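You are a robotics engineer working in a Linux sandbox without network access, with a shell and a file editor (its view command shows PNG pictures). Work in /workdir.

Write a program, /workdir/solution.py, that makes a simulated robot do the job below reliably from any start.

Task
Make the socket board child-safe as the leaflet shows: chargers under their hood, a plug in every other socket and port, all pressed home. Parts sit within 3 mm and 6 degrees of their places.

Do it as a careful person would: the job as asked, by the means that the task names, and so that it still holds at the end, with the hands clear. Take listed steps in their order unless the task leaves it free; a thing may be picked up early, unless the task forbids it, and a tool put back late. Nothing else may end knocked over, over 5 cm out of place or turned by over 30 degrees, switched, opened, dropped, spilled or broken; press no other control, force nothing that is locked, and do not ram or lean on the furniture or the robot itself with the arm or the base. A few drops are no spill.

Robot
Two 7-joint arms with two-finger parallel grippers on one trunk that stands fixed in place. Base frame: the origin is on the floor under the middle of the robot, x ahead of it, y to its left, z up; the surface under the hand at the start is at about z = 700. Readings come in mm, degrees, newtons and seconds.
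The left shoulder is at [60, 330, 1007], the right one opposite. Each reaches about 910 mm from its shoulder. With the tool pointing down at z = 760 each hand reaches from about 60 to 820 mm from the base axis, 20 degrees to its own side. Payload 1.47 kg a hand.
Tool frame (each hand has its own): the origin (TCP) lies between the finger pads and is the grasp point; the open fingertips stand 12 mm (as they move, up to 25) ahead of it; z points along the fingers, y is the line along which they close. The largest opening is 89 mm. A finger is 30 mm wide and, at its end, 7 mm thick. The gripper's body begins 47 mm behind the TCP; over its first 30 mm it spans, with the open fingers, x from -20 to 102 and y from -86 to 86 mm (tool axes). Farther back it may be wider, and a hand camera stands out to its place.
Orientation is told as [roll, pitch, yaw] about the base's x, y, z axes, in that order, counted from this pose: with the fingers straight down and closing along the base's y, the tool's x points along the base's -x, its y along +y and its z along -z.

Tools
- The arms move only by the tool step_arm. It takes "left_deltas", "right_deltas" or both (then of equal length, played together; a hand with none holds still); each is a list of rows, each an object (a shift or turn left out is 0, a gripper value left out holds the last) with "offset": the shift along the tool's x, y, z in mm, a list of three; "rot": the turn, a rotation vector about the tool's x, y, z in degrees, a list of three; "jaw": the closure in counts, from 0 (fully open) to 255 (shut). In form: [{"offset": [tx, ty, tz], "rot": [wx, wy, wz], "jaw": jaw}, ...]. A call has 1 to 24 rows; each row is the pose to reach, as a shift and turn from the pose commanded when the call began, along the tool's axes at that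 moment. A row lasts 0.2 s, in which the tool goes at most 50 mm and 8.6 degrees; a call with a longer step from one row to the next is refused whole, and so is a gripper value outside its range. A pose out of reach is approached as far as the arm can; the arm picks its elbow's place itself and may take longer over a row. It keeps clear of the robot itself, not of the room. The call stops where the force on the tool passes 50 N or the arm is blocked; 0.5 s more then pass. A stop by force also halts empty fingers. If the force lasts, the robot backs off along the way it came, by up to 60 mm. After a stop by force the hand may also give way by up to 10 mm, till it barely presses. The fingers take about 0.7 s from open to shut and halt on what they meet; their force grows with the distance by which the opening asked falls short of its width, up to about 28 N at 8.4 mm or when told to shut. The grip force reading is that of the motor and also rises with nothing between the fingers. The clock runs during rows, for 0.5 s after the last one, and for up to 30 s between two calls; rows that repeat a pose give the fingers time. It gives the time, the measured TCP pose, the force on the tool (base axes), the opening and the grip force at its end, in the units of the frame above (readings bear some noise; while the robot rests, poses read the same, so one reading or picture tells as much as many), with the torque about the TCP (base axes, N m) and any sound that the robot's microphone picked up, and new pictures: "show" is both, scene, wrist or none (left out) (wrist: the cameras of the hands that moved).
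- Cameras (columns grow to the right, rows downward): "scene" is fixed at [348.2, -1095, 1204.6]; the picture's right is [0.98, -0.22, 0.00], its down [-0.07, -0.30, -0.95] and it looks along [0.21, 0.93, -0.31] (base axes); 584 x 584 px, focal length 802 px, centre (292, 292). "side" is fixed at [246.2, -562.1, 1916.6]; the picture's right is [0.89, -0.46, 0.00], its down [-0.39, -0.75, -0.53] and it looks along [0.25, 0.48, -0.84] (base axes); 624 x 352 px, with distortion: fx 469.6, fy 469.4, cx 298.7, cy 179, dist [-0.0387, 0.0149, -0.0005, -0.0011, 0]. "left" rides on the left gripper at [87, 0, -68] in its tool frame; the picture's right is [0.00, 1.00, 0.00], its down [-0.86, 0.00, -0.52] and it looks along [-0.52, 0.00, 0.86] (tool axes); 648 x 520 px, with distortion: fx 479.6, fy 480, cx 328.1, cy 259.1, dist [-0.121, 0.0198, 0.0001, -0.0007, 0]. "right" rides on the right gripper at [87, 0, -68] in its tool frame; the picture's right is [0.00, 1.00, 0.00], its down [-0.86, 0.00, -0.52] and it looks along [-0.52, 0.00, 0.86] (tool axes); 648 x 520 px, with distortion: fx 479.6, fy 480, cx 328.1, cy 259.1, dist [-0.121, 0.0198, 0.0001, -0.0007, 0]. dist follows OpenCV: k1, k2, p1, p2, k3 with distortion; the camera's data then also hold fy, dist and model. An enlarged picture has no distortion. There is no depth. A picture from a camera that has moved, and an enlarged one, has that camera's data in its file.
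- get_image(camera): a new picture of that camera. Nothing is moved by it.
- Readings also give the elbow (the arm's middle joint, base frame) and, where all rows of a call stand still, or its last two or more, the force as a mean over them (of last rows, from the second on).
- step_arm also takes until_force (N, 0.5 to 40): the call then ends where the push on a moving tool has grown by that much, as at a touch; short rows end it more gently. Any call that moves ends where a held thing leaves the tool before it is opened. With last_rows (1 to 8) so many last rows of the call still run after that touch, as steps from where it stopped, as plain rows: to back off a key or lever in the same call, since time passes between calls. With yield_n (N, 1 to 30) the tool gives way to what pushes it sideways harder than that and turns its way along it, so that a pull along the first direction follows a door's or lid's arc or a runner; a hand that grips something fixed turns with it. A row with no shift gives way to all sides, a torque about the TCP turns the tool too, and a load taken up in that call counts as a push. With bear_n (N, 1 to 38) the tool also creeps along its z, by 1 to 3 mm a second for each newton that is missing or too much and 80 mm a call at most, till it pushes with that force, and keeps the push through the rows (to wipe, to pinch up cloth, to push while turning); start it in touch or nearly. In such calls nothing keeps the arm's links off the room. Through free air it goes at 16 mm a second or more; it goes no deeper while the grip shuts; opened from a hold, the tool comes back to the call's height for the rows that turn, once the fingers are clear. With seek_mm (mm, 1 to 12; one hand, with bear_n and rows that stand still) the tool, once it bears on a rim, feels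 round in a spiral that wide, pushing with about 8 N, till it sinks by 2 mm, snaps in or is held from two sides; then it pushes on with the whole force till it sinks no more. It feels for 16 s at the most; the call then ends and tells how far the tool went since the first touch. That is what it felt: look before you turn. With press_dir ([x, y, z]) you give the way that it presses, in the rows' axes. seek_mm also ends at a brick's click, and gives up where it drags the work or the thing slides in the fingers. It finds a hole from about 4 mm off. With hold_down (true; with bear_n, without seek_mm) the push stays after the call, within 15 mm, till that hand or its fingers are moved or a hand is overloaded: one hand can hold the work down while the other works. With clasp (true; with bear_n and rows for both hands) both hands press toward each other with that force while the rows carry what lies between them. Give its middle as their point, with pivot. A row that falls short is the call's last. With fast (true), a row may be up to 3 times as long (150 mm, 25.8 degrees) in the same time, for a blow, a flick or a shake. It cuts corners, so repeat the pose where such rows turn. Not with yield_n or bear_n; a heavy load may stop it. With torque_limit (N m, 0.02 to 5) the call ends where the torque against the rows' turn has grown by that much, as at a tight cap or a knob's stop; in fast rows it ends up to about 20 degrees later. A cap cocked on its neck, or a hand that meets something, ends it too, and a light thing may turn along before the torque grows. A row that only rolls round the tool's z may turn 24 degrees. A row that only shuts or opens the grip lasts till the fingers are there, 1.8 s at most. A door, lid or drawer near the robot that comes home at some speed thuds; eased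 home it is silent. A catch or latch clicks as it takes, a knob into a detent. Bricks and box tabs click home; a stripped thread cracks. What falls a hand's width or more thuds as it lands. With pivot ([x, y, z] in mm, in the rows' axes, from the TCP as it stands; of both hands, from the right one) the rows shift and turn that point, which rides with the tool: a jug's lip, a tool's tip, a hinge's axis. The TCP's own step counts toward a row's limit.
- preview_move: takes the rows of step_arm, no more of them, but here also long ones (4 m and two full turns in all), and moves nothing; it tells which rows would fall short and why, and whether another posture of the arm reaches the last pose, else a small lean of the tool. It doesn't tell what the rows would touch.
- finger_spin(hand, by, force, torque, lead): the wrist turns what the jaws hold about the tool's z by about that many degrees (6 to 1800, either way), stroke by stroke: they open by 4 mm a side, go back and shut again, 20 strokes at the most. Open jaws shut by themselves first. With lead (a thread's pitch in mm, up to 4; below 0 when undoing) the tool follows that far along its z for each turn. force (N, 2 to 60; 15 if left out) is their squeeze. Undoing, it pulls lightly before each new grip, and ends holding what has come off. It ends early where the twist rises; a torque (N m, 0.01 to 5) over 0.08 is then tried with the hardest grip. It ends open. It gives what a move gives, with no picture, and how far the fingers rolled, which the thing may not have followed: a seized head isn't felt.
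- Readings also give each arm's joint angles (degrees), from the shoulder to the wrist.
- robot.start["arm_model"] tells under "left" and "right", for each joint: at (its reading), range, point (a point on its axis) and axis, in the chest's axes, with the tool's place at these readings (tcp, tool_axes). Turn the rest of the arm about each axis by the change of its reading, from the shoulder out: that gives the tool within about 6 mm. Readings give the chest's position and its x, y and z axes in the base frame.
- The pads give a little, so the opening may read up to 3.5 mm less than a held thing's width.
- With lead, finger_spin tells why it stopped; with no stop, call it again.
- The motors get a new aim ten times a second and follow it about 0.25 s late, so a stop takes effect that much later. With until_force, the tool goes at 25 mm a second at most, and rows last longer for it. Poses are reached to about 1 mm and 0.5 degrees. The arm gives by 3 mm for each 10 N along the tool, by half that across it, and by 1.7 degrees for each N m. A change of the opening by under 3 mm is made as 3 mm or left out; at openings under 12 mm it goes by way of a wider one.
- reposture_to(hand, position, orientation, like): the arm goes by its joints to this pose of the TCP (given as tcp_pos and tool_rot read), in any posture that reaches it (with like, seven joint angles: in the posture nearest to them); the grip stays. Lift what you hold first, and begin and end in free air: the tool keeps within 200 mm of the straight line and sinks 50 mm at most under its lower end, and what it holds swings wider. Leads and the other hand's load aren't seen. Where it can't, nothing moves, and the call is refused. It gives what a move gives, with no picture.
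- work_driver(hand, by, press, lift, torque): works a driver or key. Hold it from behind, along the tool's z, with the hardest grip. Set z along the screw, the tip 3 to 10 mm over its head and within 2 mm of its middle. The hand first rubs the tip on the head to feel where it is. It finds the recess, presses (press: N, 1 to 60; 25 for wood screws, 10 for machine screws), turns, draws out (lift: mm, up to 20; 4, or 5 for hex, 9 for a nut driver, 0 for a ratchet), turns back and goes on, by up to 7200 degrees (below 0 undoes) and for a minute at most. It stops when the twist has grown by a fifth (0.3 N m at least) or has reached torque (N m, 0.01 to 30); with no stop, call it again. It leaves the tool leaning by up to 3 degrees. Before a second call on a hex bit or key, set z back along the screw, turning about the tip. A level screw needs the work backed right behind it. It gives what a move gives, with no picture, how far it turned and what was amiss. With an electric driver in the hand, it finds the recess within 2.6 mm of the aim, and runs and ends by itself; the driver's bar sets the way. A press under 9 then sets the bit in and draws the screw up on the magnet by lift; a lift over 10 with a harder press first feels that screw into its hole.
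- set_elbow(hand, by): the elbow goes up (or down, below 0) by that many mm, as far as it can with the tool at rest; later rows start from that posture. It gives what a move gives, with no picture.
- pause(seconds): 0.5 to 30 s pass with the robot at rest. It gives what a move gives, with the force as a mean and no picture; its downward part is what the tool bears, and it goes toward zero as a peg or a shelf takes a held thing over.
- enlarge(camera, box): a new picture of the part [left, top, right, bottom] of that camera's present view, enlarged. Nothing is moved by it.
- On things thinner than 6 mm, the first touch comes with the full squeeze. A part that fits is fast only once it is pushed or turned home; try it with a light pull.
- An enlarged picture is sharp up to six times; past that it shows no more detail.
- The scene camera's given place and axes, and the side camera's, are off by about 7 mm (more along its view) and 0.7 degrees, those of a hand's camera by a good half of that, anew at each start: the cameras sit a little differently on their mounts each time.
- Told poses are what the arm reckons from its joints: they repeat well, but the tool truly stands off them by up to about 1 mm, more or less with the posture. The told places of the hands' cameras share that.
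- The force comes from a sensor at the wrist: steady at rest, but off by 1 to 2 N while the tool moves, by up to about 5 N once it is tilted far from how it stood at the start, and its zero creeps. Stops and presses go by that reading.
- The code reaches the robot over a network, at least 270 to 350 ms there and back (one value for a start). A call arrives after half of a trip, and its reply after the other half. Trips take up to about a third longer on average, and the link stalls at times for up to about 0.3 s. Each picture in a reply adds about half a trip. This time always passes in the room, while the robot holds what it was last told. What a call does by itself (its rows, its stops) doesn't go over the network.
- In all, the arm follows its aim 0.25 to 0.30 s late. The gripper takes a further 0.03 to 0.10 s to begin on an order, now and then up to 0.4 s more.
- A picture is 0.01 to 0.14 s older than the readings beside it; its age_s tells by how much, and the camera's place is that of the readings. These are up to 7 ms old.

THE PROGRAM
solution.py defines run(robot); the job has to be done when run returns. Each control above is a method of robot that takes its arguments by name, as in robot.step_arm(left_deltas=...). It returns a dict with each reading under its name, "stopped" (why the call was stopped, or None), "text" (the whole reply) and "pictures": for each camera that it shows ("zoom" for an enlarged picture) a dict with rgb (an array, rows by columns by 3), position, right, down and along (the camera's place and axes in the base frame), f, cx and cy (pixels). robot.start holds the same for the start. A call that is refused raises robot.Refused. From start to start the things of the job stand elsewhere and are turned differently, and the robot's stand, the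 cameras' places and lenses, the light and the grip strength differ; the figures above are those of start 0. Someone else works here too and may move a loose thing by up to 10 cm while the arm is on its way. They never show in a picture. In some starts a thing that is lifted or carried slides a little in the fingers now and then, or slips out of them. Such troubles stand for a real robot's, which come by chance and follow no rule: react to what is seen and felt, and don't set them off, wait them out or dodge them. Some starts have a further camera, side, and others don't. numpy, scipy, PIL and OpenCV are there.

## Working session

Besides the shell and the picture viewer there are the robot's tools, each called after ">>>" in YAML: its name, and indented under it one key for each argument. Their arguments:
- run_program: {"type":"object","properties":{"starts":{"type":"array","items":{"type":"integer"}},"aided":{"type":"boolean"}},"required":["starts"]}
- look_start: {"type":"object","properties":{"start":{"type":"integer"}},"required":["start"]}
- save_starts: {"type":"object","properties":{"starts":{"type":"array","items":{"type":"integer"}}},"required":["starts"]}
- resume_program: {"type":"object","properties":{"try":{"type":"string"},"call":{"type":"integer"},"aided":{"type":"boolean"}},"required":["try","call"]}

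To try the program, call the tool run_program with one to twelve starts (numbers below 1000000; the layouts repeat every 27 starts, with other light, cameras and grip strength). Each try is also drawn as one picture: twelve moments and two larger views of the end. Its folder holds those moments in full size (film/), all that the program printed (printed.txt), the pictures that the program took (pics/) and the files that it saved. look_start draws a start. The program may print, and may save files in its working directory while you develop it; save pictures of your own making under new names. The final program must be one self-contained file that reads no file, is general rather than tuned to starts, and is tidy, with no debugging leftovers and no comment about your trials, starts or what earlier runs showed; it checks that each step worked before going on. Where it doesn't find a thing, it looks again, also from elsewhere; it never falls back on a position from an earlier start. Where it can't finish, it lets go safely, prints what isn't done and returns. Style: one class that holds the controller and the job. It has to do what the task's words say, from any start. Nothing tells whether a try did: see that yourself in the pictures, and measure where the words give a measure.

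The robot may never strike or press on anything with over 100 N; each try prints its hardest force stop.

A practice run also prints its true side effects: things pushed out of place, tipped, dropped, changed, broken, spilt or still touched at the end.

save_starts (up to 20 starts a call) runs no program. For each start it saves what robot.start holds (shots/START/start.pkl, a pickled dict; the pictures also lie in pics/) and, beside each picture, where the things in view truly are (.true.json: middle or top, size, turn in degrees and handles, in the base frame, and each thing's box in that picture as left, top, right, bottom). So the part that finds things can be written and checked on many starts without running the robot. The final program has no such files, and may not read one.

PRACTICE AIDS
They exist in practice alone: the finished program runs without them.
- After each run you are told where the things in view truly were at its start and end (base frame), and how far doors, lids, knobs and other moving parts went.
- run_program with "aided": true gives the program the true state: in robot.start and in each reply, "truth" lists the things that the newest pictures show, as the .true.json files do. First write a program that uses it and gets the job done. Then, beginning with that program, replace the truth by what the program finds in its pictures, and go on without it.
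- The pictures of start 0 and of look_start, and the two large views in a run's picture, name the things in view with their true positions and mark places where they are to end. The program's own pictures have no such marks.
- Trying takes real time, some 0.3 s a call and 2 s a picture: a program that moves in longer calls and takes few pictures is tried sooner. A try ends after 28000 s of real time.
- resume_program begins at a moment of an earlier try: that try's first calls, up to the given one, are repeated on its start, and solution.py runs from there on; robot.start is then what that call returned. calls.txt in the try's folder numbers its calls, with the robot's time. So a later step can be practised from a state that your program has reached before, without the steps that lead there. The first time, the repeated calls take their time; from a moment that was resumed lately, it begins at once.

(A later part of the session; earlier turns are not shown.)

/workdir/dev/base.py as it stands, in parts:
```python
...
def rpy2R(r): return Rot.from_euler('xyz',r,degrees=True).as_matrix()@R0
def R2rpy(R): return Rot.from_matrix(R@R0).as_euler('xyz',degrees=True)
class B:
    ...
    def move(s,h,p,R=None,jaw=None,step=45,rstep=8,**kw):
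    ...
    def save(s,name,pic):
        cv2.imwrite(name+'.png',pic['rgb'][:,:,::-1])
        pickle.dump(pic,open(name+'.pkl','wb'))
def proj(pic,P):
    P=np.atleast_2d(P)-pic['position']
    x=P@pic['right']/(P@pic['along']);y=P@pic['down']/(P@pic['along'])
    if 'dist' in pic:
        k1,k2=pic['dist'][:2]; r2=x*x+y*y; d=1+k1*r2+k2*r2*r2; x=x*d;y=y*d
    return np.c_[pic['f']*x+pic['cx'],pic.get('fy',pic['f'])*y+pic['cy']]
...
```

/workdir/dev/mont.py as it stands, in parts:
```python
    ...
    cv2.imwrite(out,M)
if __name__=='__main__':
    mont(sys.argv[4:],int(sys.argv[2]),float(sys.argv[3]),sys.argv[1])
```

View /workdir/dev/m1.png

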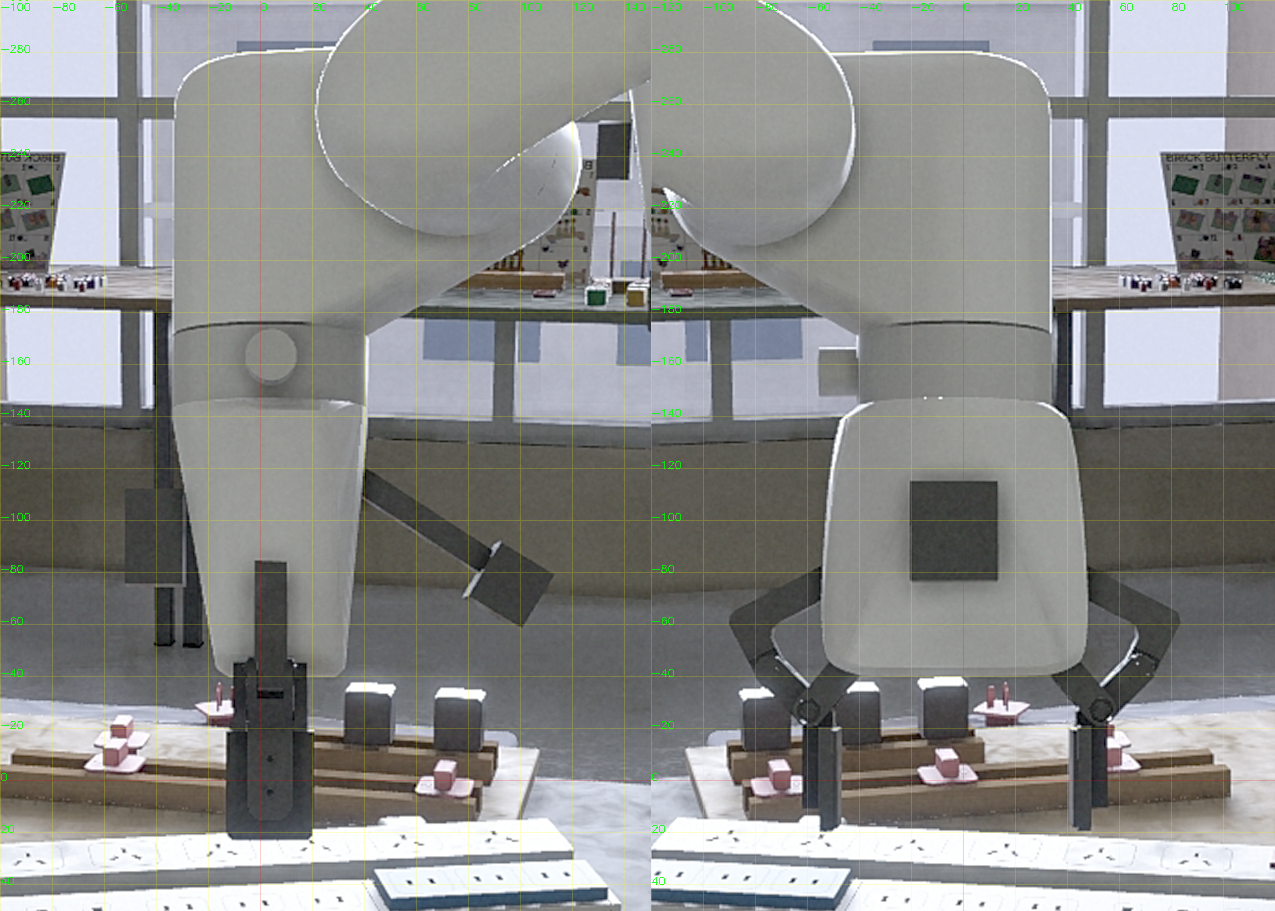

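View /workdir/dev/m2.png

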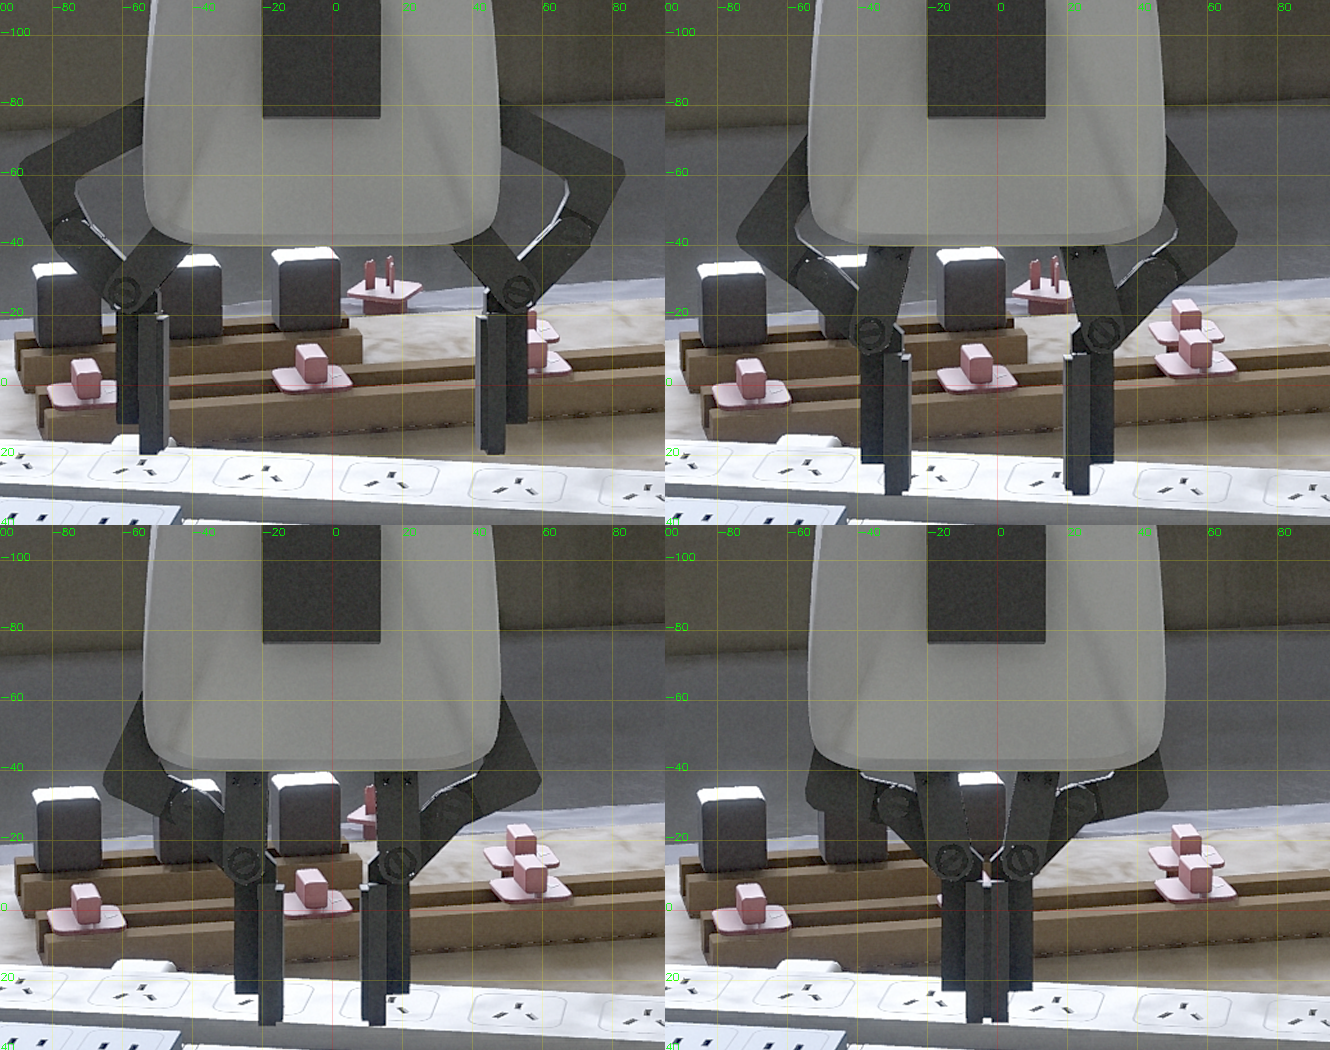

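```bash
cd /workdir; cat >> dev/base.py <<'E'
CAM_P=np.array([87,0,-68.]); _a=np.radians(31.2)
CAM_R=np.array([[0,1,0],[-np.cos(_a),0,-np.sin(_a)],[-np.sin(_a),0,np.cos(_a)]]).T
def Rz(d): return Rot.from_euler('z',d,degrees=True).as_matrix()
def viewpose(P,dist,yaw,pitch):
    R=Rz(yaw)@rpy2R([0,pitch,0])
    C=np.array(P)-R@CAM_R[:,2]*dist
    return C-R@CAM_P,R
def shot(b,h,name):
    b.last=b.r.step_arm(**{h+'_deltas':[{}]},show='wrist')
    p=b.last['pictures'][h]; p['reading']={k:v for k,v in b.last.items() if k not in('pictures','truth')}
    b.save(name,p); return p
E
cat dev/base.py > solution.py; cat >> solution.py <<'E'
def run(robot):
    b=B(robot)
    b.move('right',[400,-450,1050])
    C=np.array([619,78,760.]);Bx=Rz(-22)
    k=0
    for yaw,pitch,bx,by,d in [(-22,0,-100,0,300),(-22,0,80,0,300),(-67,15,0,0,330),(-112,0,-100,0,260),(-112,31,-110,0,260),(-112,31,0,0,260),(-157,0,-50,0,260),(-202,0,-140,0,260),(-247,15,-80,0,260),(-292,0,-90,0,260),(-292,31,90,0,260),(-292,31,-110,0,260)]:
        P,R=viewpose(C+Bx@[bx,by,0],d,yaw,pitch)
        print(P.round())
        b.move('left',P,R)
        p=shot(b,'left','b%02d'%k); print(k,b.last['left_joint angles'],np.round(b.last['left_tcp_pos']-P,1),b.last['left_tool_rot'])
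        if k in (4,5,10,11):
            for j,(u,v) in enumerate([(160,150),(324,150),(488,150),(160,330),(324,330),(488,330)]):
                z=robot.enlarge(camera='left',box=[u-110,v-95,u+110,v+95]); z=z['pictures']['zoom']; z['reading']=p['reading']; b.save('b%02d_%d'%(k,j),z)
        k+=1
E
```

```text
(no output)
```

>>> run_program:
  starts: [0]

```text
start 0: the program ran to its end; ended at 49 s after 49 calls; force stops 0; side effects: none; picture: runs/006_start0/film.png
truly, at the start (base frame, mm): socket board middle [619.0, 78.0, 739.0], turned -22.0 degrees; wall charger middle [536.0, 405.0, 747.0], turned -90.0 degrees; wall charger middle [600.0, 405.0, 747.0], turned -90.0 degrees; wall charger middle [664.0, 405.0, 747.0], turned -90.0 degrees; three-pin safety plug middle [533.0, 308.0, 735.0], turned -90.0 degrees; three-pin safety plug middle [736.0, 525.0, 717.0], turned 144.0 degrees; three-pin safety plug middle [647.0, 308.0, 735.0], turned -90.0 degrees; three-pin safety plug middle [774.0, 372.0, 732.0], turned -93.0 degrees; three-pin safety plug middle [761.0, 308.0, 735.0], turned -90.0 degrees; three-pin safety plug middle [917.0, 287.0, 732.0], turned -160.0 degrees; two-pin safety plug middle [550.0, -245.0, 735.0], turned -90.0 degrees; two-pin safety plug middle [605.0, -245.0, 735.0], turned -90.0 degrees; two-pin safety plug middle [660.0, -245.0, 735.0], turned -90.0 degrees; port plug middle [541.0, -320.0, 738.0], turned -90.0 degrees; port plug middle [587.0, -320.0, 738.0], turned -90.0 degrees; port plug middle [633.0, -320.0, 738.0], turned -90.0 degrees
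truly, at the end (base frame, mm): socket board middle [619.0, 78.0, 739.0], turned -22.0 degrees; wall charger middle [536.0, 405.0, 747.0], turned -90.0 degrees; wall charger middle [600.0, 405.0, 747.0], turned -90.0 degrees; wall charger middle [664.0, 405.0, 747.0], turned -90.0 degrees; three-pin safety plug middle [533.0, 308.0, 735.0], turned -90.0 degrees; three-pin safety plug middle [736.0, 525.0, 717.0], turned 144.0 degrees; three-pin safety plug middle [647.0, 308.0, 735.0], turned -90.0 degrees; three-pin safety plug middle [774.0, 372.0, 732.0], turned -93.0 degrees; three-pin safety plug middle [761.0, 308.0, 735.0], turned -90.0 degrees; three-pin safety plug middle [917.0, 287.0, 732.0], turned -160.0 degrees; two-pin safety plug middle [550.0, -245.0, 735.0], turned -90.0 degrees; two-pin safety plug middle [605.0, -245.0, 735.0], turned -90.0 degrees; two-pin safety plug middle [660.0, -245.0, 735.0], turned -90.0 degrees; port plug middle [541.0, -320.0, 738.0], turned -90.0 degrees; port plug middle [587.0, -320.0, 738.0], turned -90.0 degrees; port plug middle [633.0, -320.0, 738.0], turned -90.0 degrees
[463. 141. 949.]
0 [50.0, -3.7, -24.4, 123.9, -1.8, 59.6, -175.3] [ 0.  -0.1 -0.6] [0.1, 0.2, -21.9]
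[630.  74. 949.]
1 [161.5, -67.0, -89.4, 71.2, -68.3, 97.9, -147.6] [0.5 0.3 0.7] [0.1, 0.2, -21.9]
[609. 102. 989.]
2 [171.5, -79.3, -66.4, 60.7, -92.7, 124.7, -175.1] [  7.9  -9.5 -16.4] [1.4, 8.9, -48.6]
[544. 160. 914.]
3 [171.0, -79.6, -66.4, 61.7, -92.6, 124.6, -175.4] [ 71.2 -67.5  56.5] [1.4, 8.9, -49.4]
[503.  83. 917.]
4 [171.0, -79.6, -66.4, 61.7, -92.6, 124.6, -175.4] [112.8   8.8  53.9] [1.4, 8.9, -49.4]
[605.  42. 917.]
5 [170.6, -79.8, -66.4, 62.1, -92.5, 124.6, -175.4] [11.3 52.1 53. ] [1.4, 8.9, -49.4]
[617. 115. 914.]
6 [167.2, -83.4, -62.5, 69.3, -95.0, 124.9, -175.4] [ -5.  -16.8  53. ] [1.9, 6.7, -51.8]
[533. 113. 914.]
7 [167.2, -83.4, -62.5, 69.4, -95.0, 124.9, -175.4] [ 78.1 -14.   53. ] [1.9, 6.7, -51.8]
[547. 102. 921.]
8 [167.2, -83.4, -62.5, 69.4, -95.0, 124.9, -175.4] [64.3 -3.8 45.9] [1.9, 6.7, -51.8]
[518.  67. 914.]
9 [167.2, -83.4, -62.5, 69.4, -95.0, 124.9, -175.4] [93.8 31.  53. ] [1.9, 6.7, -51.8]
[717.  80. 917.]
10 [175.2, -70.1, -83.6, 58.6, -76.7, 119.0, -175.2] [-127.5  -21.7   47.1] [1.9, 13.4, -51.5]
[531. 155. 917.]
11 [175.5, -74.2, -76.6, 57.8, -84.1, 122.9, -175.4] [ 63.8 -89.5  47.1] [1.9, 13.3, -51.1]
```

```bash
cd /workdir; ls -la --time-style=full-iso runs/006_start0/{solution.py,b00.png,b03.png,b04.png,b04_5.png,b06.png,b07.png,b11_5.png,film} -d| awk '{print $7,$9}'; cat > dev/kin.py <<'E'
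import numpy as np
SH={'left':np.array([60,330,1007.]),'right':np.array([60,-330,1007.])}
SG={'left':np.array([-1,1,-1,1,-1,1,-1.]),'right':np.ones(7)}
LO=np.array([-175,-116,-175,-3,-175,-95,-175.]);HI=np.array([175,118,175,181,175,178,175.])
U=np.array([52.5,0,293]);F=np.array([-77.5,0,342.5]);H=np.array([-76,0,246.8]);T0=np.diag([-1.,-1,1])
def rz(a):
    c,s=np.cos(a),np.sin(a);o=np.zeros_like(c)
    return np.stack([c,-s,o,s,c,o,o,o,o+1],-1).reshape(np.shape(a)+(3,3))
def ry(a):
    c,s=np.cos(a),np.sin(a);o=np.zeros_like(c)
    return np.stack([c,o,s,o,o+1,o,-s,o,c],-1).reshape(np.shape(a)+(3,3))
def fk(h,q):
    q=np.radians(np.array(q)*SG[h])
    R=rz(q[0])@ry(q[1])@rz(q[2]);E=SH[h]+R@U
    R=R@ry(q[3]);W=E+R@F
    R=R@rz(q[4])@ry(q[5]);P=W+R@H
    return P,R@rz(q[6])@T0,E,W
def ik(h,p,R,margin=4):
    q7=np.radians(np.arange(-170,171,2.))
    R6=R@T0@rz(-q7);W=p-R6@H-SH[h];d=np.linalg.norm(W,axis=1)
    c=(d*d-U@U-F@F)/(2*np.linalg.norm(U)*np.linalg.norm(F))
    q4=np.arctan2(U[0],U[2])-np.arctan2(F[0],F[2])+np.arccos(np.clip(c,-1,1))
    v=ry(-q4)@U+F; w=np.einsum('nji,nj->ni',R6,W)
    k=v[:,2]/np.hypot(w[:,0],w[:,2]); out=[]
    for s in (1,-1):
        q6=-np.arctan2(w[:,0],w[:,2])+s*np.arccos(np.clip(k,-1,1))
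        x=np.einsum('nij,nj->ni',ry(q6),w)
        q5=np.arctan2(v[:,1],v[:,0])-np.arctan2(x[:,1],x[:,0])
        R3=R6@ry(-q6)@rz(-q5)@ry(-q4)
        E=R3@U
        for t in (1,-1):
            q2=t*np.arccos(np.clip(R3[:,2,2],-1,1));q1=np.arctan2(t*R3[:,1,2],t*R3[:,0,2]);q3=np.arctan2(t*R3[:,2,1],-t*R3[:,2,0])
            q=np.degrees(np.c_[q1,q2,q3,q4,q5,q6,q7])*SG[h];q=(q+180)%360-180
            ok=(abs(c)<1)&(abs(k)<1)&(q>LO+margin).all(1)&(q<HI-margin).all(1)
            out.append(np.c_[q,E+SH[h],d][ok])
    return np.vstack(out)
def natural(h,p,R):
    s=ik(h,p,R)
    if not len(s): return None
    c=(s[:,4]/40)**2+(s[:,2]/90)**2+(s[:,0]/120)**2+np.maximum(s[:,10]-630,0)/4+np.maximum(abs(s[:,6])-150,0)/20
    return s[np.argmin(c),:7]
E
python3 - <<'E'
import sys,pickle;sys.path.insert(0,'dev')
from kin import *
from base import *
np.set_printoptions(suppress=True,precision=1,linewidth=200)
for s in (0,3,4):
  d=pickle.load(open(f'shots/{s}/start.pkl','rb'))
  for h in ('left','right'):
    P,R,E,W=fk(h,d[h+'_joint angles']);print(P-d[h+'_tcp_pos'],R2rpy(R),E-d[h+'_elbow'],d[h+'_joint angles'],natural(h,P,R))
print(natural('left',np.array([900,195,750.]),Rz(-10)@rpy2R([0,-57,0])@Rz(180)))
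E
cat dev/base.py dev/kin.py > solution.py; cat >> solution.py <<'E'
def rep(b,h,P,R):
    q=natural(h,P,R); t=b.last['time_s']
    b.last=b.r.reposture_to(hand=h,position=list(P),orientation=list(R2rpy(R)),like=list(q))
    b.cmd[h]=(P,R)
    print(np.round(q),b.last[h+'_joint angles'],np.round(b.last[h+'_tcp_pos']-P,1),round(b.last['time_s']-t,1))
def run(robot):
    b=B(robot)
    rep(b,'right',np.array([400,-450,1050.]),rpy2R([0,0,-90]))
    print(b.last['text'][:100],b.last.keys())
    C=np.array([619,78,760.]);Bx=Rz(-22)
    k=0
    for yaw,pitch,bx,by,d in [(0,0,-100,0,300),(0,0,80,0,300),(30,15,0,0,330),(68,0,-100,0,260),(68,31,-110,0,260),(68,31,0,0,260),(68,31,110,0,260),(110,0,-50,0,260),(158,0,-140,0,260),(200,15,-80,0,260),(248,0,-90,0,260),(248,31,-110,0,260),(248,31,90,0,260)]:
        P,R=viewpose(C+Bx@[bx,by,0],d,yaw,pitch)
        try: rep(b,'left',P,R)
        except Exception as e: print(k,e); k+=1; continue
        p=shot(b,'left','b%02d'%k); print(k,np.round(b.last['left_tcp_pos']-P,1))
        if k in (4,6,11,12):
            for j,(u,v) in enumerate([(160,170),(324,170),(488,170),(160,330),(324,330),(488,330)]):
                z=robot.enlarge(camera='left',box=[u-110,v-95,u+110,v+95]); z=z['pictures']['zoom']; z['reading']=p['reading']; b.save('b%02d_%d'%(k,j),z)
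        k+=1
E
```

```text
17:00:53.145569170 runs/006_start0/b00.png
17:00:58.293568939 runs/006_start0/b03.png
17:00:59.521568883 runs/006_start0/b04.png
17:01:03.189568719 runs/006_start0/b04_5.png
17:01:08.957568460 runs/006_start0/b06.png
17:01:10.129568407 runs/006_start0/b07.png
17:01:23.485567807 runs/006_start0/b11_5.png
17:01:27.341567634 runs/006_start0/film
17:00:49.263916571 runs/006_start0/solution.py
[0.3 0.3 0.6] [-0.1 -0.1  0. ] [ 0.3 -0.3  0.8] [16.5, -3.2, 1.2, 118.3, 0.1, 64.8, -162.3] [  22.8   -3.2   -4.9  118.3   -0.3   64.8 -162. ]
[0.1 0.4 0. ] [ 0.  -0.1  0.1] [-0.4 -0.1 -0. ] [83.8, -25.8, -48.7, 115.1, -19.3, 82.9, -139.6] [  46.2  -16.4  -19.9  115.8   -5.6   79.6 -152. ]
[ 0.  -0.3 -0.1] [-0.1 -0.1  0. ] [-0.1  0.4  0.4] [97.1, -24.4, -72.2, 118.1, -24.5, 71.4, -145.2] [  25.6   -5.8  -10.1  119.2   -1.1   66.5 -164. ]
[ 0.2 -0.   0.1] [-0.   0.   0.1] [-0.2  0.3 -0.1] [-37.3, 8.0, -3.5, 102.9, 0.5, 69.1, 139.0] [-28.8   8.2 -12.6 102.9   1.9  69.1 138. ]
[0.2 0.1 0.3] [-0.  -0.1 -0. ] [ 0.3 -0.3 -0.1] [38.6, -19.6, -15.7, 124.5, -5.4, 74.4, -154.8] [  48.1  -20.8  -23.7  124.4   -8.5   74.8 -152. ]
[ 0.1  0.  -0.2] [-0.  -0.1 -0.1] [0.4 0.7 0.3] [-54.3, 40.7, 83.5, 93.6, -40.8, 83.0, -146.8] [ -11.9   13.7   20.7   96.1   -5.1   71.  -170. ]
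[ 8.  82.2  2.4 50.3 -0.9 -9.4 -2. ]
```

>>> run_program:
  starts: [0]

```text
start 0: the program ran to its end; ended at 46 s after 35 calls; force stops 0; side effects: none; picture: runs/007_start0/film.png
truly, at the start (base frame, mm): socket board middle [619.0, 78.0, 739.0], turned -22.0 degrees; wall charger middle [536.0, 405.0, 747.0], turned -90.0 degrees; wall charger middle [600.0, 405.0, 747.0], turned -90.0 degrees; wall charger middle [664.0, 405.0, 747.0], turned -90.0 degrees; three-pin safety plug middle [533.0, 308.0, 735.0], turned -90.0 degrees; three-pin safety plug middle [736.0, 525.0, 717.0], turned 144.0 degrees; three-pin safety plug middle [647.0, 308.0, 735.0], turned -90.0 degrees; three-pin safety plug middle [774.0, 372.0, 732.0], turned -93.0 degrees; three-pin safety plug middle [761.0, 308.0, 735.0], turned -90.0 degrees; three-pin safety plug middle [917.0, 287.0, 732.0], turned -160.0 degrees; two-pin safety plug middle [550.0, -245.0, 735.0], turned -90.0 degrees; two-pin safety plug middle [605.0, -245.0, 735.0], turned -90.0 degrees; two-pin safety plug middle [660.0, -245.0, 735.0], turned -90.0 degrees; port plug middle [541.0, -320.0, 738.0], turned -90.0 degrees; port plug middle [587.0, -320.0, 738.0], turned -90.0 degrees; port plug middle [633.0, -320.0, 738.0], turned -90.0 degrees
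truly, at the end (base frame, mm): socket board middle [619.0, 78.0, 739.0], turned -22.0 degrees; wall charger middle [536.0, 405.0, 747.0], turned -90.0 degrees; wall charger middle [600.0, 405.0, 747.0], turned -90.0 degrees; wall charger middle [664.0, 405.0, 747.0], turned -90.0 degrees; three-pin safety plug middle [533.0, 308.0, 735.0], turned -90.0 degrees; three-pin safety plug middle [736.0, 525.0, 717.0], turned 144.0 degrees; three-pin safety plug middle [647.0, 308.0, 735.0], turned -90.0 degrees; three-pin safety plug middle [774.0, 372.0, 732.0], turned -93.0 degrees; three-pin safety plug middle [761.0, 308.0, 735.0], turned -90.0 degrees; three-pin safety plug middle [917.0, 287.0, 732.0], turned -160.0 degrees; two-pin safety plug middle [550.0, -245.0, 735.0], turned -90.0 degrees; two-pin safety plug middle [605.0, -245.0, 735.0], turned -90.0 degrees; two-pin safety plug middle [660.0, -245.0, 735.0], turned -90.0 degrees; port plug middle [541.0, -320.0, 738.0], turned -90.0 degrees; port plug middle [587.0, -320.0, 738.0], turned -90.0 degrees; port plug middle [633.0, -320.0, 738.0], turned -90.0 degrees
[ -15.  -23.   -4.  126.   -2.   77. -108.] [-15.8, -23.2, -3.0, 125.9, -1.1, 77.2, -108.2] [-0.1  0.4  0.4] 2.9
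time_s: 2.9
left_tcp_pos: [493.5, 190.9, 980.2]
left_tool_rot: [0.0, 0.0, 0.0]
left_wrist_force: [-0 dict_keys(['stopped', 'text', 'time_s', 'left_tcp_pos', 'left_tool_rot', 'left_wrist_force', 'left_ft_torque', 'left_finger_gap', 'left_grasp_force', 'left_joint angles', 'left_elbow', 'right_tcp_pos', 'right_tool_rot', 'right_wrist_force', 'right_ft_torque', 'right_finger_gap', 'right_grasp_force', 'right_joint angles', 'right_elbow', 'chest position', 'chest axes', 'pictures'])
[  19.   -2.   10.  123.    0.   60. -152.] [21.4, -2.3, 6.8, 122.7, 0.3, 59.6, -152.0] [-0.1  0.9  0.1] 2.1
0 [-0.4 -0.1  0.1]
[  19.   34.   11.   74.   -6.   73. -150.] [19.5, 33.7, 10.3, 73.9, -6.0, 72.8, -150.4] [-0.3 -0.2 -0.5] 2.2
1 [-0.5 -0.  -0.1]
[  14.   35.   12.   64.    5.   90. -126.] [13.9, 35.5, 12.4, 64.1, 4.8, 89.8, -125.9] [ 0.4 -0.2 -0.2] 1.7
2 [ 0.3 -0.3 -0.3]
[ 19.  12.  11. 111.  -3.  57. -80.] [20.5, 12.1, 10.2, 111.0, -2.5, 57.1, -80.2] [-0.  -0.   0.1] 2.1
3 [-0.  -0.   0.1]
[ -22.   17.   32.  111.   24.   64. -114.] [-21.1, 16.5, 32.2, 110.8, 24.1, 63.9, -113.9] [-0.5 -0.6 -0. ] 2.0
4 [-0.2 -0.3 -0.1]
[ -13.   39.   33.   81.   11.   70. -102.] [-13.3, 39.1, 33.0, 80.7, 11.5, 69.8, -102.1] [0.2 0.1 0.5] 5.0
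5 [-0.2  0.2  0.1]
6 'NoneType' object is not iterable
[ 22.  27.   7.  89.  -4.  64. -40.] [22.2, 27.2, 7.0, 89.4, -3.5, 63.6, -40.1] [-0.5 -0.3 -0.4] 3.2
7 [-0.5 -0.3 -0.4]
[ 18.  13.   7. 110.  -2.  57.   4.] [18.9, 12.7, 6.2, 110.1, -1.5, 57.4, 3.9] [-0.1 -0.1 -0.1] 2.1
8 [-0.  -0.4 -0.1]
[ 27.   9.   0. 117. -16.  45.  58.] [26.4, 8.9, 1.2, 117.3, -16.0, 44.7, 58.1] [ 0.3  0.3 -0.5] 3.1
9 [ 0.2  0.3 -0.4]
[ 17.  13.   3. 110.  -1.  57.  88.] [17.4, 13.0, 2.1, 109.7, -0.4, 57.3, 87.6] [ 0.1  0.8 -0.3] 1.9
10 [-0.   0.5 -0.1]
[ 56.  18. -17. 106. -26.  69. 120.] [55.8, 17.6, -16.3, 106.4, -26.2, 69.1, 119.9] [-0.1  0.8 -0.4] 2.0
11 [-0.3  0.3 -0.7]
12 'NoneType' object is not iterable
```

```bash
cd /workdir; cat > dev/rect.py <<'E'
import sys,pickle,cv2,numpy as np
sys.path.insert(0,'dev')
from base import *
def ortho(p,C,R,z,x0,x1,y0,y1,s,grid=10):
    X,Y=np.meshgrid(np.arange(x0,x1,1/s),np.arange(y1,y0,-1/s))
    Q=C+np.c_[X.ravel(),Y.ravel(),np.full(X.size,z)]@R.T
    uv=proj(p,Q).reshape(*X.shape,2).astype(np.float32)
    im=cv2.remap(p['rgb'][:,:,::-1].copy(),uv[...,0],uv[...,1],cv2.INTER_CUBIC)
    if not grid: return im
    o=im.copy()
    for a in range(-300,300,grid):
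        cv2.line(o,(int((a-x0)*s),0),(int((a-x0)*s),9999),(0,0,255) if a%(5*grid)==0 else (0,255,255),1)
        cv2.line(o,(0,int((y1-a)*s)),(9999,int((y1-a)*s)),(0,0,255) if a%(5*grid)==0 else (0,255,255),1)
        if a%(2*grid)==0:
            cv2.putText(im,str(a),(int((a-x0)*s),10),0,.35,(0,255,0));cv2.putText(im,str(a),(0,int((y1-a)*s)),0,.35,(0,255,0))
    return cv2.addWeighted(im,.85,o,.15,0)
if __name__=='__main__':
    L=lambda n:pickle.load(open('runs/007_start0/%s.pkl'%n,'rb'))
    C=np.array([619,78,739.]);R=Rz(-22)
    cv2.imwrite('dev/m1.png',np.vstack([ortho(L(n),C,R,18,-230,230,-110,110,3.4) for n in('b02','b11')]))
E
python3 dev/rect.py
```

```text
(no output)
```

View /workdir/dev/m1.png

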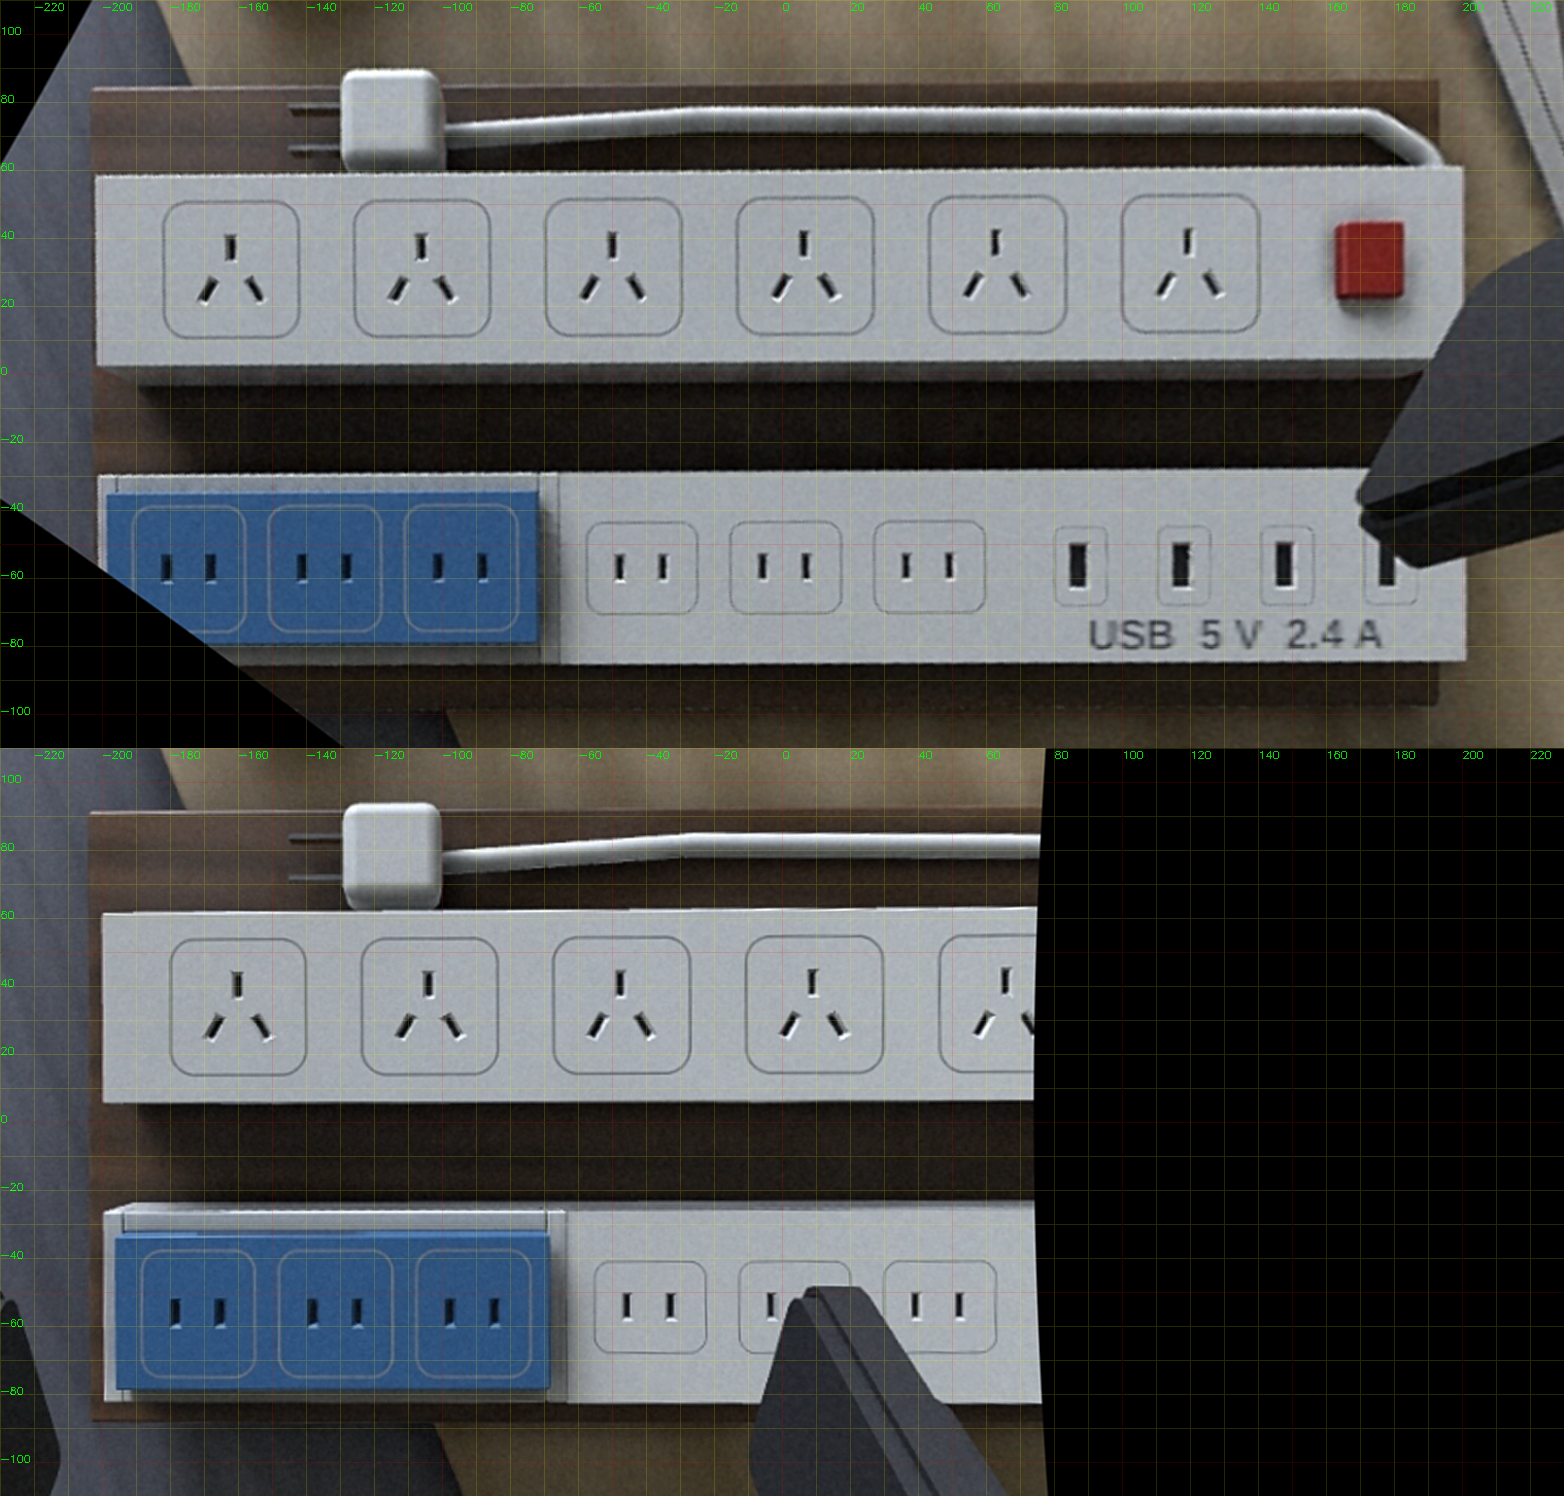

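```bash
cd /workdir; cat > dev/ba.py <<'E'
import sys,pickle,cv2,glob,numpy as np
sys.path.insert(0,'dev')
from base import *
from scipy.optimize import least_squares
from scipy.ndimage import map_coordinates,gaussian_filter
np.set_printoptions(suppress=True,precision=2,linewidth=200)
def T(v):
    M=np.eye(4);M[:3,:3]=Rot.from_rotvec(v[3:6],degrees=True).as_matrix();M[:3,3]=v[:3];return M
def camT(p):
    M=np.eye(4);M[:3,:3]=Rot.from_matrix(np.c_[p['right'],p['down'],p['along']]).as_matrix();M[:3,3]=p['position'];return M
def pr(p,M,P):
    Q=P@M[:3,:3].T+M[:3,3];x=Q[:,0]/Q[:,2];y=Q[:,1]/Q[:,2]
    if 'dist' in p:
        k1,k2,p1,p2,_=p['dist'];r2=x*x+y*y;d=1+k1*r2+k2*r2*r2
        x,y=x*d+2*p1*x*y+p2*(r2+2*x*x),y*d+p1*(r2+2*y*y)+2*p2*x*y
        x=np.where(r2>1.2,9,x)
    return np.c_[p['f']*x+p['cx'],p.get('fy',p['f'])*y+p['cy']]
def rr(cx,cy,w,h,r,z):
    P=[];N=[]
    for t in np.linspace(-1,1,7):
        for s in (1,-1):
            P+=[[cx+s*w/2,cy+t*(h/2-r),z],[cx+t*(w/2-r),cy+s*h/2,z]];N+=[[s,0,0],[0,s,0]]
    return np.array(P),np.array(N,float)
g0=dict(xa=-161,pa=56,ya=44,wa=40,ha=40,xc=-134,pc=40,yc=-44,wc=33,hc=37,zc=6,xb=1,pb=42,yb=-44,wb=33,hb=27,xu=87,pu=30,yu=-44,wu=15.5,hu=23,wsa=28,wsb=28,ysa=44,L=200)
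keys=list(g0)
def model(g):
    P=[];N=[];K=[]
    def add(pn,k):P.append(pn[0]);N.append(pn[1]);K.extend([k]*len(pn[0]))
    for i in range(6): add(rr(g['xa']+g['pa']*i,g['ya'],g['wa'],g['ha'],10,0),-1)
    for i in range(3): add(rr(g['xc']+g['pc']*(i-1),g['yc'],g['wc'],g['hc'],9,g['zc']),1)
    for i in range(3): add(rr(g['xb']+g['pb']*(i-1),g['yb'],g['wb'],g['hb'],8,0),-1)
    for i in range(4): add(rr(g['xu']+g['pu']*i,g['yu'],g['wu'],g['hu'],5,0),-1)
    for s in (1,-1):
        xs=np.r_[np.linspace(-190,-150,5),np.linspace(-80,150,12)]
        add((np.c_[xs,xs*0+g['ysa']+s*g['wsa'],xs*0],np.tile([0,s,0.],(len(xs),1))),0)
        xs=np.linspace(-50,190,12)
        add((np.c_[xs,xs*0-g['ysa']+s*g['wsb'],xs*0],np.tile([0,s,0.],(len(xs),1))),0)
        ys=np.linspace(-20,20,8)+44
        add((np.c_[ys*0+s*g['L'],ys,ys*0],np.tile([s,0,0.],(len(ys),1))),0)
    return np.vstack(P),np.vstack(N),np.array(K)
if __name__=='__main__':
    fs=sorted(glob.glob('runs/007_start0/b*.pkl'));V=[pickle.load(open(f,'rb')) for f in fs]
    grp=[int(f.split('/b')[1][:2]) for f in fs]
    for p in V: p['g']=gaussian_filter(p['rgb'].astype(np.float32)[...,0],0.7);p['T']=camT(p)
    B0=T(np.r_[np.array([619,78,757.])+Rz(-22)@[0,-11,0],0,0,-21.7])
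    x=np.r_[np.zeros(12),[g0[k] for k in keys],np.zeros(13*6)]
    ng=len(keys)
    def unpack(x): return T(x[:6]),B0@T(x[6:12]),dict(zip(keys,x[12:12+ng])),x[12+ng:].reshape(-1,6)
    def Ms(x):
        he,B,g,d=unpack(x)
        return [np.linalg.inv(p['T']@T(d[k])@he)@B for p,k in zip(V,grp)],g,d
    for it,rad in enumerate([6,4,3,2,1.2,.8,.6]):
        M,g,d=Ms(x);P,N,K=model(g);obs=[]
        for p,m in zip(V,M):
            s=np.arange(-rad-.6,rad+.61,.05)
            uv=pr(p,m,(P[:,None]+s[None,:,None]*N[:,None]).reshape(-1,3)).reshape(len(P),len(s),2)
            ok=((uv>2)&(uv<[645,517])).all((1,2))
            I=map_coordinates(p['g'],[uv[...,1],uv[...,0]],order=3,prefilter=False)
            sc=np.where(K[:,None]==0,(I[:,6:-18]-I[:,18:-6])*.5,K[:,None]*(I[:,12:-12]-(I[:,:-24]+I[:,24:])/2))
            j=sc.argmax(1);ok&=(sc.max(1)>np.where(K==0,10,2.5))&(j>0)&(j<sc.shape[1]-1)&((I.max(1)>90)|(K==1))
            i=np.arange(len(P));t=uv[i,j+12]
            tan=pr(p,m,P+np.cross(N,[0,0,1])*.5)-pr(p,m,P);n=np.c_[-tan[:,1],tan[:,0]];n/=np.linalg.norm(n,axis=1)[:,None]+1e-9
            dist=np.linalg.norm(m[:3,3]+P@m[:3,:3].T,axis=1)
            obs.append((ok,t[ok],n[ok],(dist/p['f'])[ok]))
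        def res(x):
            M,g,d=Ms(x);P,N,K=model(g)
            r=[((pr(p,m,P[o[0]])-o[1])*o[2]).sum(1)*o[3]*np.where(K[o[0]]==0,.5,1) for p,m,o in zip(V,M,obs)]
            r=np.concatenate(r)/(.1*max(1,rad));r=np.sign(r)*np.sqrt(np.log1p(r*r))
            return np.r_[r,(d/([.4]*3+[.08]*3)).ravel()*(3 if it>2 else 100),(x[12:12+ng]-[g0[k] for k in keys])*(.1 if it>1 else 30)]
        x=least_squares(res,x,max_nfev=12).x
        print(it,sum(o[0].sum() for o in obs),x[:12],np.median(abs(res(x)[:-200])))
    he,B,g,d=unpack(x);print({k:round(float(v),2) for k,v in g.items()});print(d);print(B,Rot.from_matrix(B[:3,:3]).as_euler('xyz',degrees=True))
    M,_,_=Ms(x)
    pickle.dump((fs,M,he,B),open('dev/ba.pkl','wb'))
E
time python3 dev/ba.py
```

```text
0 4721 [ 0.93  1.72  2.62  0.08 -0.26  0.19  1.21 -0.59 -0.38  0.23 -0.32 -0.26] 0.3215683188405307
1 4698 [ 0.92  1.7   2.68  0.07 -0.26  0.18  1.24 -0.59 -0.41  0.21 -0.32 -0.26] 0.40348181543971007
2 4691 [ 0.84  1.99  3.1   0.14 -0.24  0.18 -0.51 -0.44 -0.38  0.09 -0.41 -0.3 ] 0.3118446733014874
3 4735 [ 0.99  1.91  3.14  0.11 -0.26  0.12 -0.52 -0.35 -0.3   0.1  -0.4  -0.23] 0.2382654431512211
4 4722 [ 0.99  1.93  3.14  0.11 -0.26  0.12 -0.51 -0.36 -0.27  0.11 -0.4  -0.24] 0.3753074675428036
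5 4715 [ 1.01  1.94  3.14  0.11 -0.26  0.13 -0.51 -0.38 -0.25  0.1  -0.4  -0.24] 0.44412692379847807
6 4711 [ 1.    1.93  3.15  0.11 -0.26  0.13 -0.51 -0.37 -0.26  0.11 -0.4  -0.24] 0.46052260995805583
{'xa': -159.42, 'pa': 55.93, 'ya': 43.87, 'wa': 39.63, 'ha': 39.63, 'xc': -130.45, 'pc': 38.95, 'yc': -44.02, 'wc': 32.13, 'hc': 35.79, 'zc': 8.02, 'xb': 2.39, 'pb': 41.95, 'yb': -44.0, 'wb': 32.29, 'hb': 26.63, 'xu': 88.29, 'pu': 29.96, 'yu': -43.97, 'wu': 15.18, 'hu': 22.79, 'wsa': 27.92, 'wsb': 28.06, 'ysa': 43.89, 'L': 199.25}
[[-0.06  0.04 -0.16 -0.01  0.    0.  ]
 [ 0.05 -0.05  0.04 -0.    0.01 -0.01]
 [ 0.16  0.05  0.16  0.01  0.01 -0.  ]
 [-0.01  0.15 -0.04 -0.03 -0.01 -0.  ]
 [-0.04 -0.07  0.03  0.02 -0.02 -0.01]
 [-0.06  0.11 -0.08 -0.01  0.01 -0.  ]
 [-0.    0.   -0.   -0.   -0.   -0.  ]
 [ 0.03 -0.2  -0.2  -0.    0.01  0.01]
 [-0.07  0.04  0.08  0.01 -0.01 -0.  ]
 [ 0.12  0.08 -0.05  0.    0.01  0.01]
 [ 0.09 -0.05  0.27  0.01  0.   -0.02]
 [-0.19 -0.09 -0.05  0.01 -0.01  0.03]
 [ 0.    0.    0.    0.    0.    0.  ]]
[[  0.93   0.37  -0.01 614.26]
 [ -0.37   0.93   0.    67.64]
 [  0.01   0.     1.   756.74]
 [  0.     0.     0.     1.  ]] [  0.11  -0.4  -21.94]
real	0m50.274s
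user	1m5.103s
sys	0m0.588s
```

```bash
cd /workdir; cat > dev/rect2.py <<'E'
from ba import *
def ortho2(p,M,z,x0,x1,y0,y1,s,grid=2,gamma=1):
    X,Y=np.meshgrid(np.arange(x0,x1,1/s),np.arange(y1,y0,-1/s))
    uv=pr(p,M,np.c_[X.ravel(),Y.ravel(),np.full(X.size,z)]).reshape(*X.shape,2).astype(np.float32)
    im=cv2.remap(p['rgb'][:,:,::-1].copy(),uv[...,0],uv[...,1],cv2.INTER_CUBIC)
    im=(255*(im/255.)**gamma).astype(np.uint8)
    o=im.copy()
    for a in range(-300,300,grid):
        cv2.line(o,(int((a-x0)*s),0),(int((a-x0)*s),9999),(0,0,255) if a%(5*grid)==0 else (0,255,255),1)
        cv2.line(o,(0,int((y1-a)*s)),(9999,int((y1-a)*s)),(0,0,255) if a%(5*grid)==0 else (0,255,255),1)
        if a%(5*grid)==0:
            cv2.putText(im,str(a),(int((a-x0)*s),10),0,.4,(0,0,255));cv2.putText(im,str(a),(0,int((y1-a)*s)),0,.4,(0,0,255))
    return cv2.addWeighted(im,.85,o,.15,0)
if __name__=='__main__':
    fs,M,he,B=pickle.load(open('dev/ba.pkl','rb'))
    V=[pickle.load(open(f,'rb')) for f in fs]
    ims=[]
    for (x,y,z,w) in [(-103.5,43.87,0,22),(-130.45,-44,8,22),(-39.56,-44,0,22),(88.3,-44,0,22),(-185,-25,8,22),(-72,-63,8,22)]:
        best=[]
        for p,m in zip(V,M):
            uv=pr(p,m,np.array([[x-15,y-15,z],[x+15,y+15,z],[x-15,y+15,z],[x+15,y-15,z]]))
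            if ((uv>0)&(uv<[648,520])).all():
                C=np.linalg.inv(m)[:3,3]-[x,y,z]
                best.append((p['f']/np.linalg.norm(C)*(C[2]/np.linalg.norm(C))**6,p,m))
        _,p,m=max(best,key=lambda t:t[0])
        ims.append(ortho2(p,m@T([x,y,0,0,0,0]),z,-w,w,-w,w,12))
    cv2.imwrite('dev/m1.png',np.vstack([np.hstack(ims[:3]),np.hstack(ims[3:])]))
E
python3 dev/rect2.py
```

```text
(no output)
```

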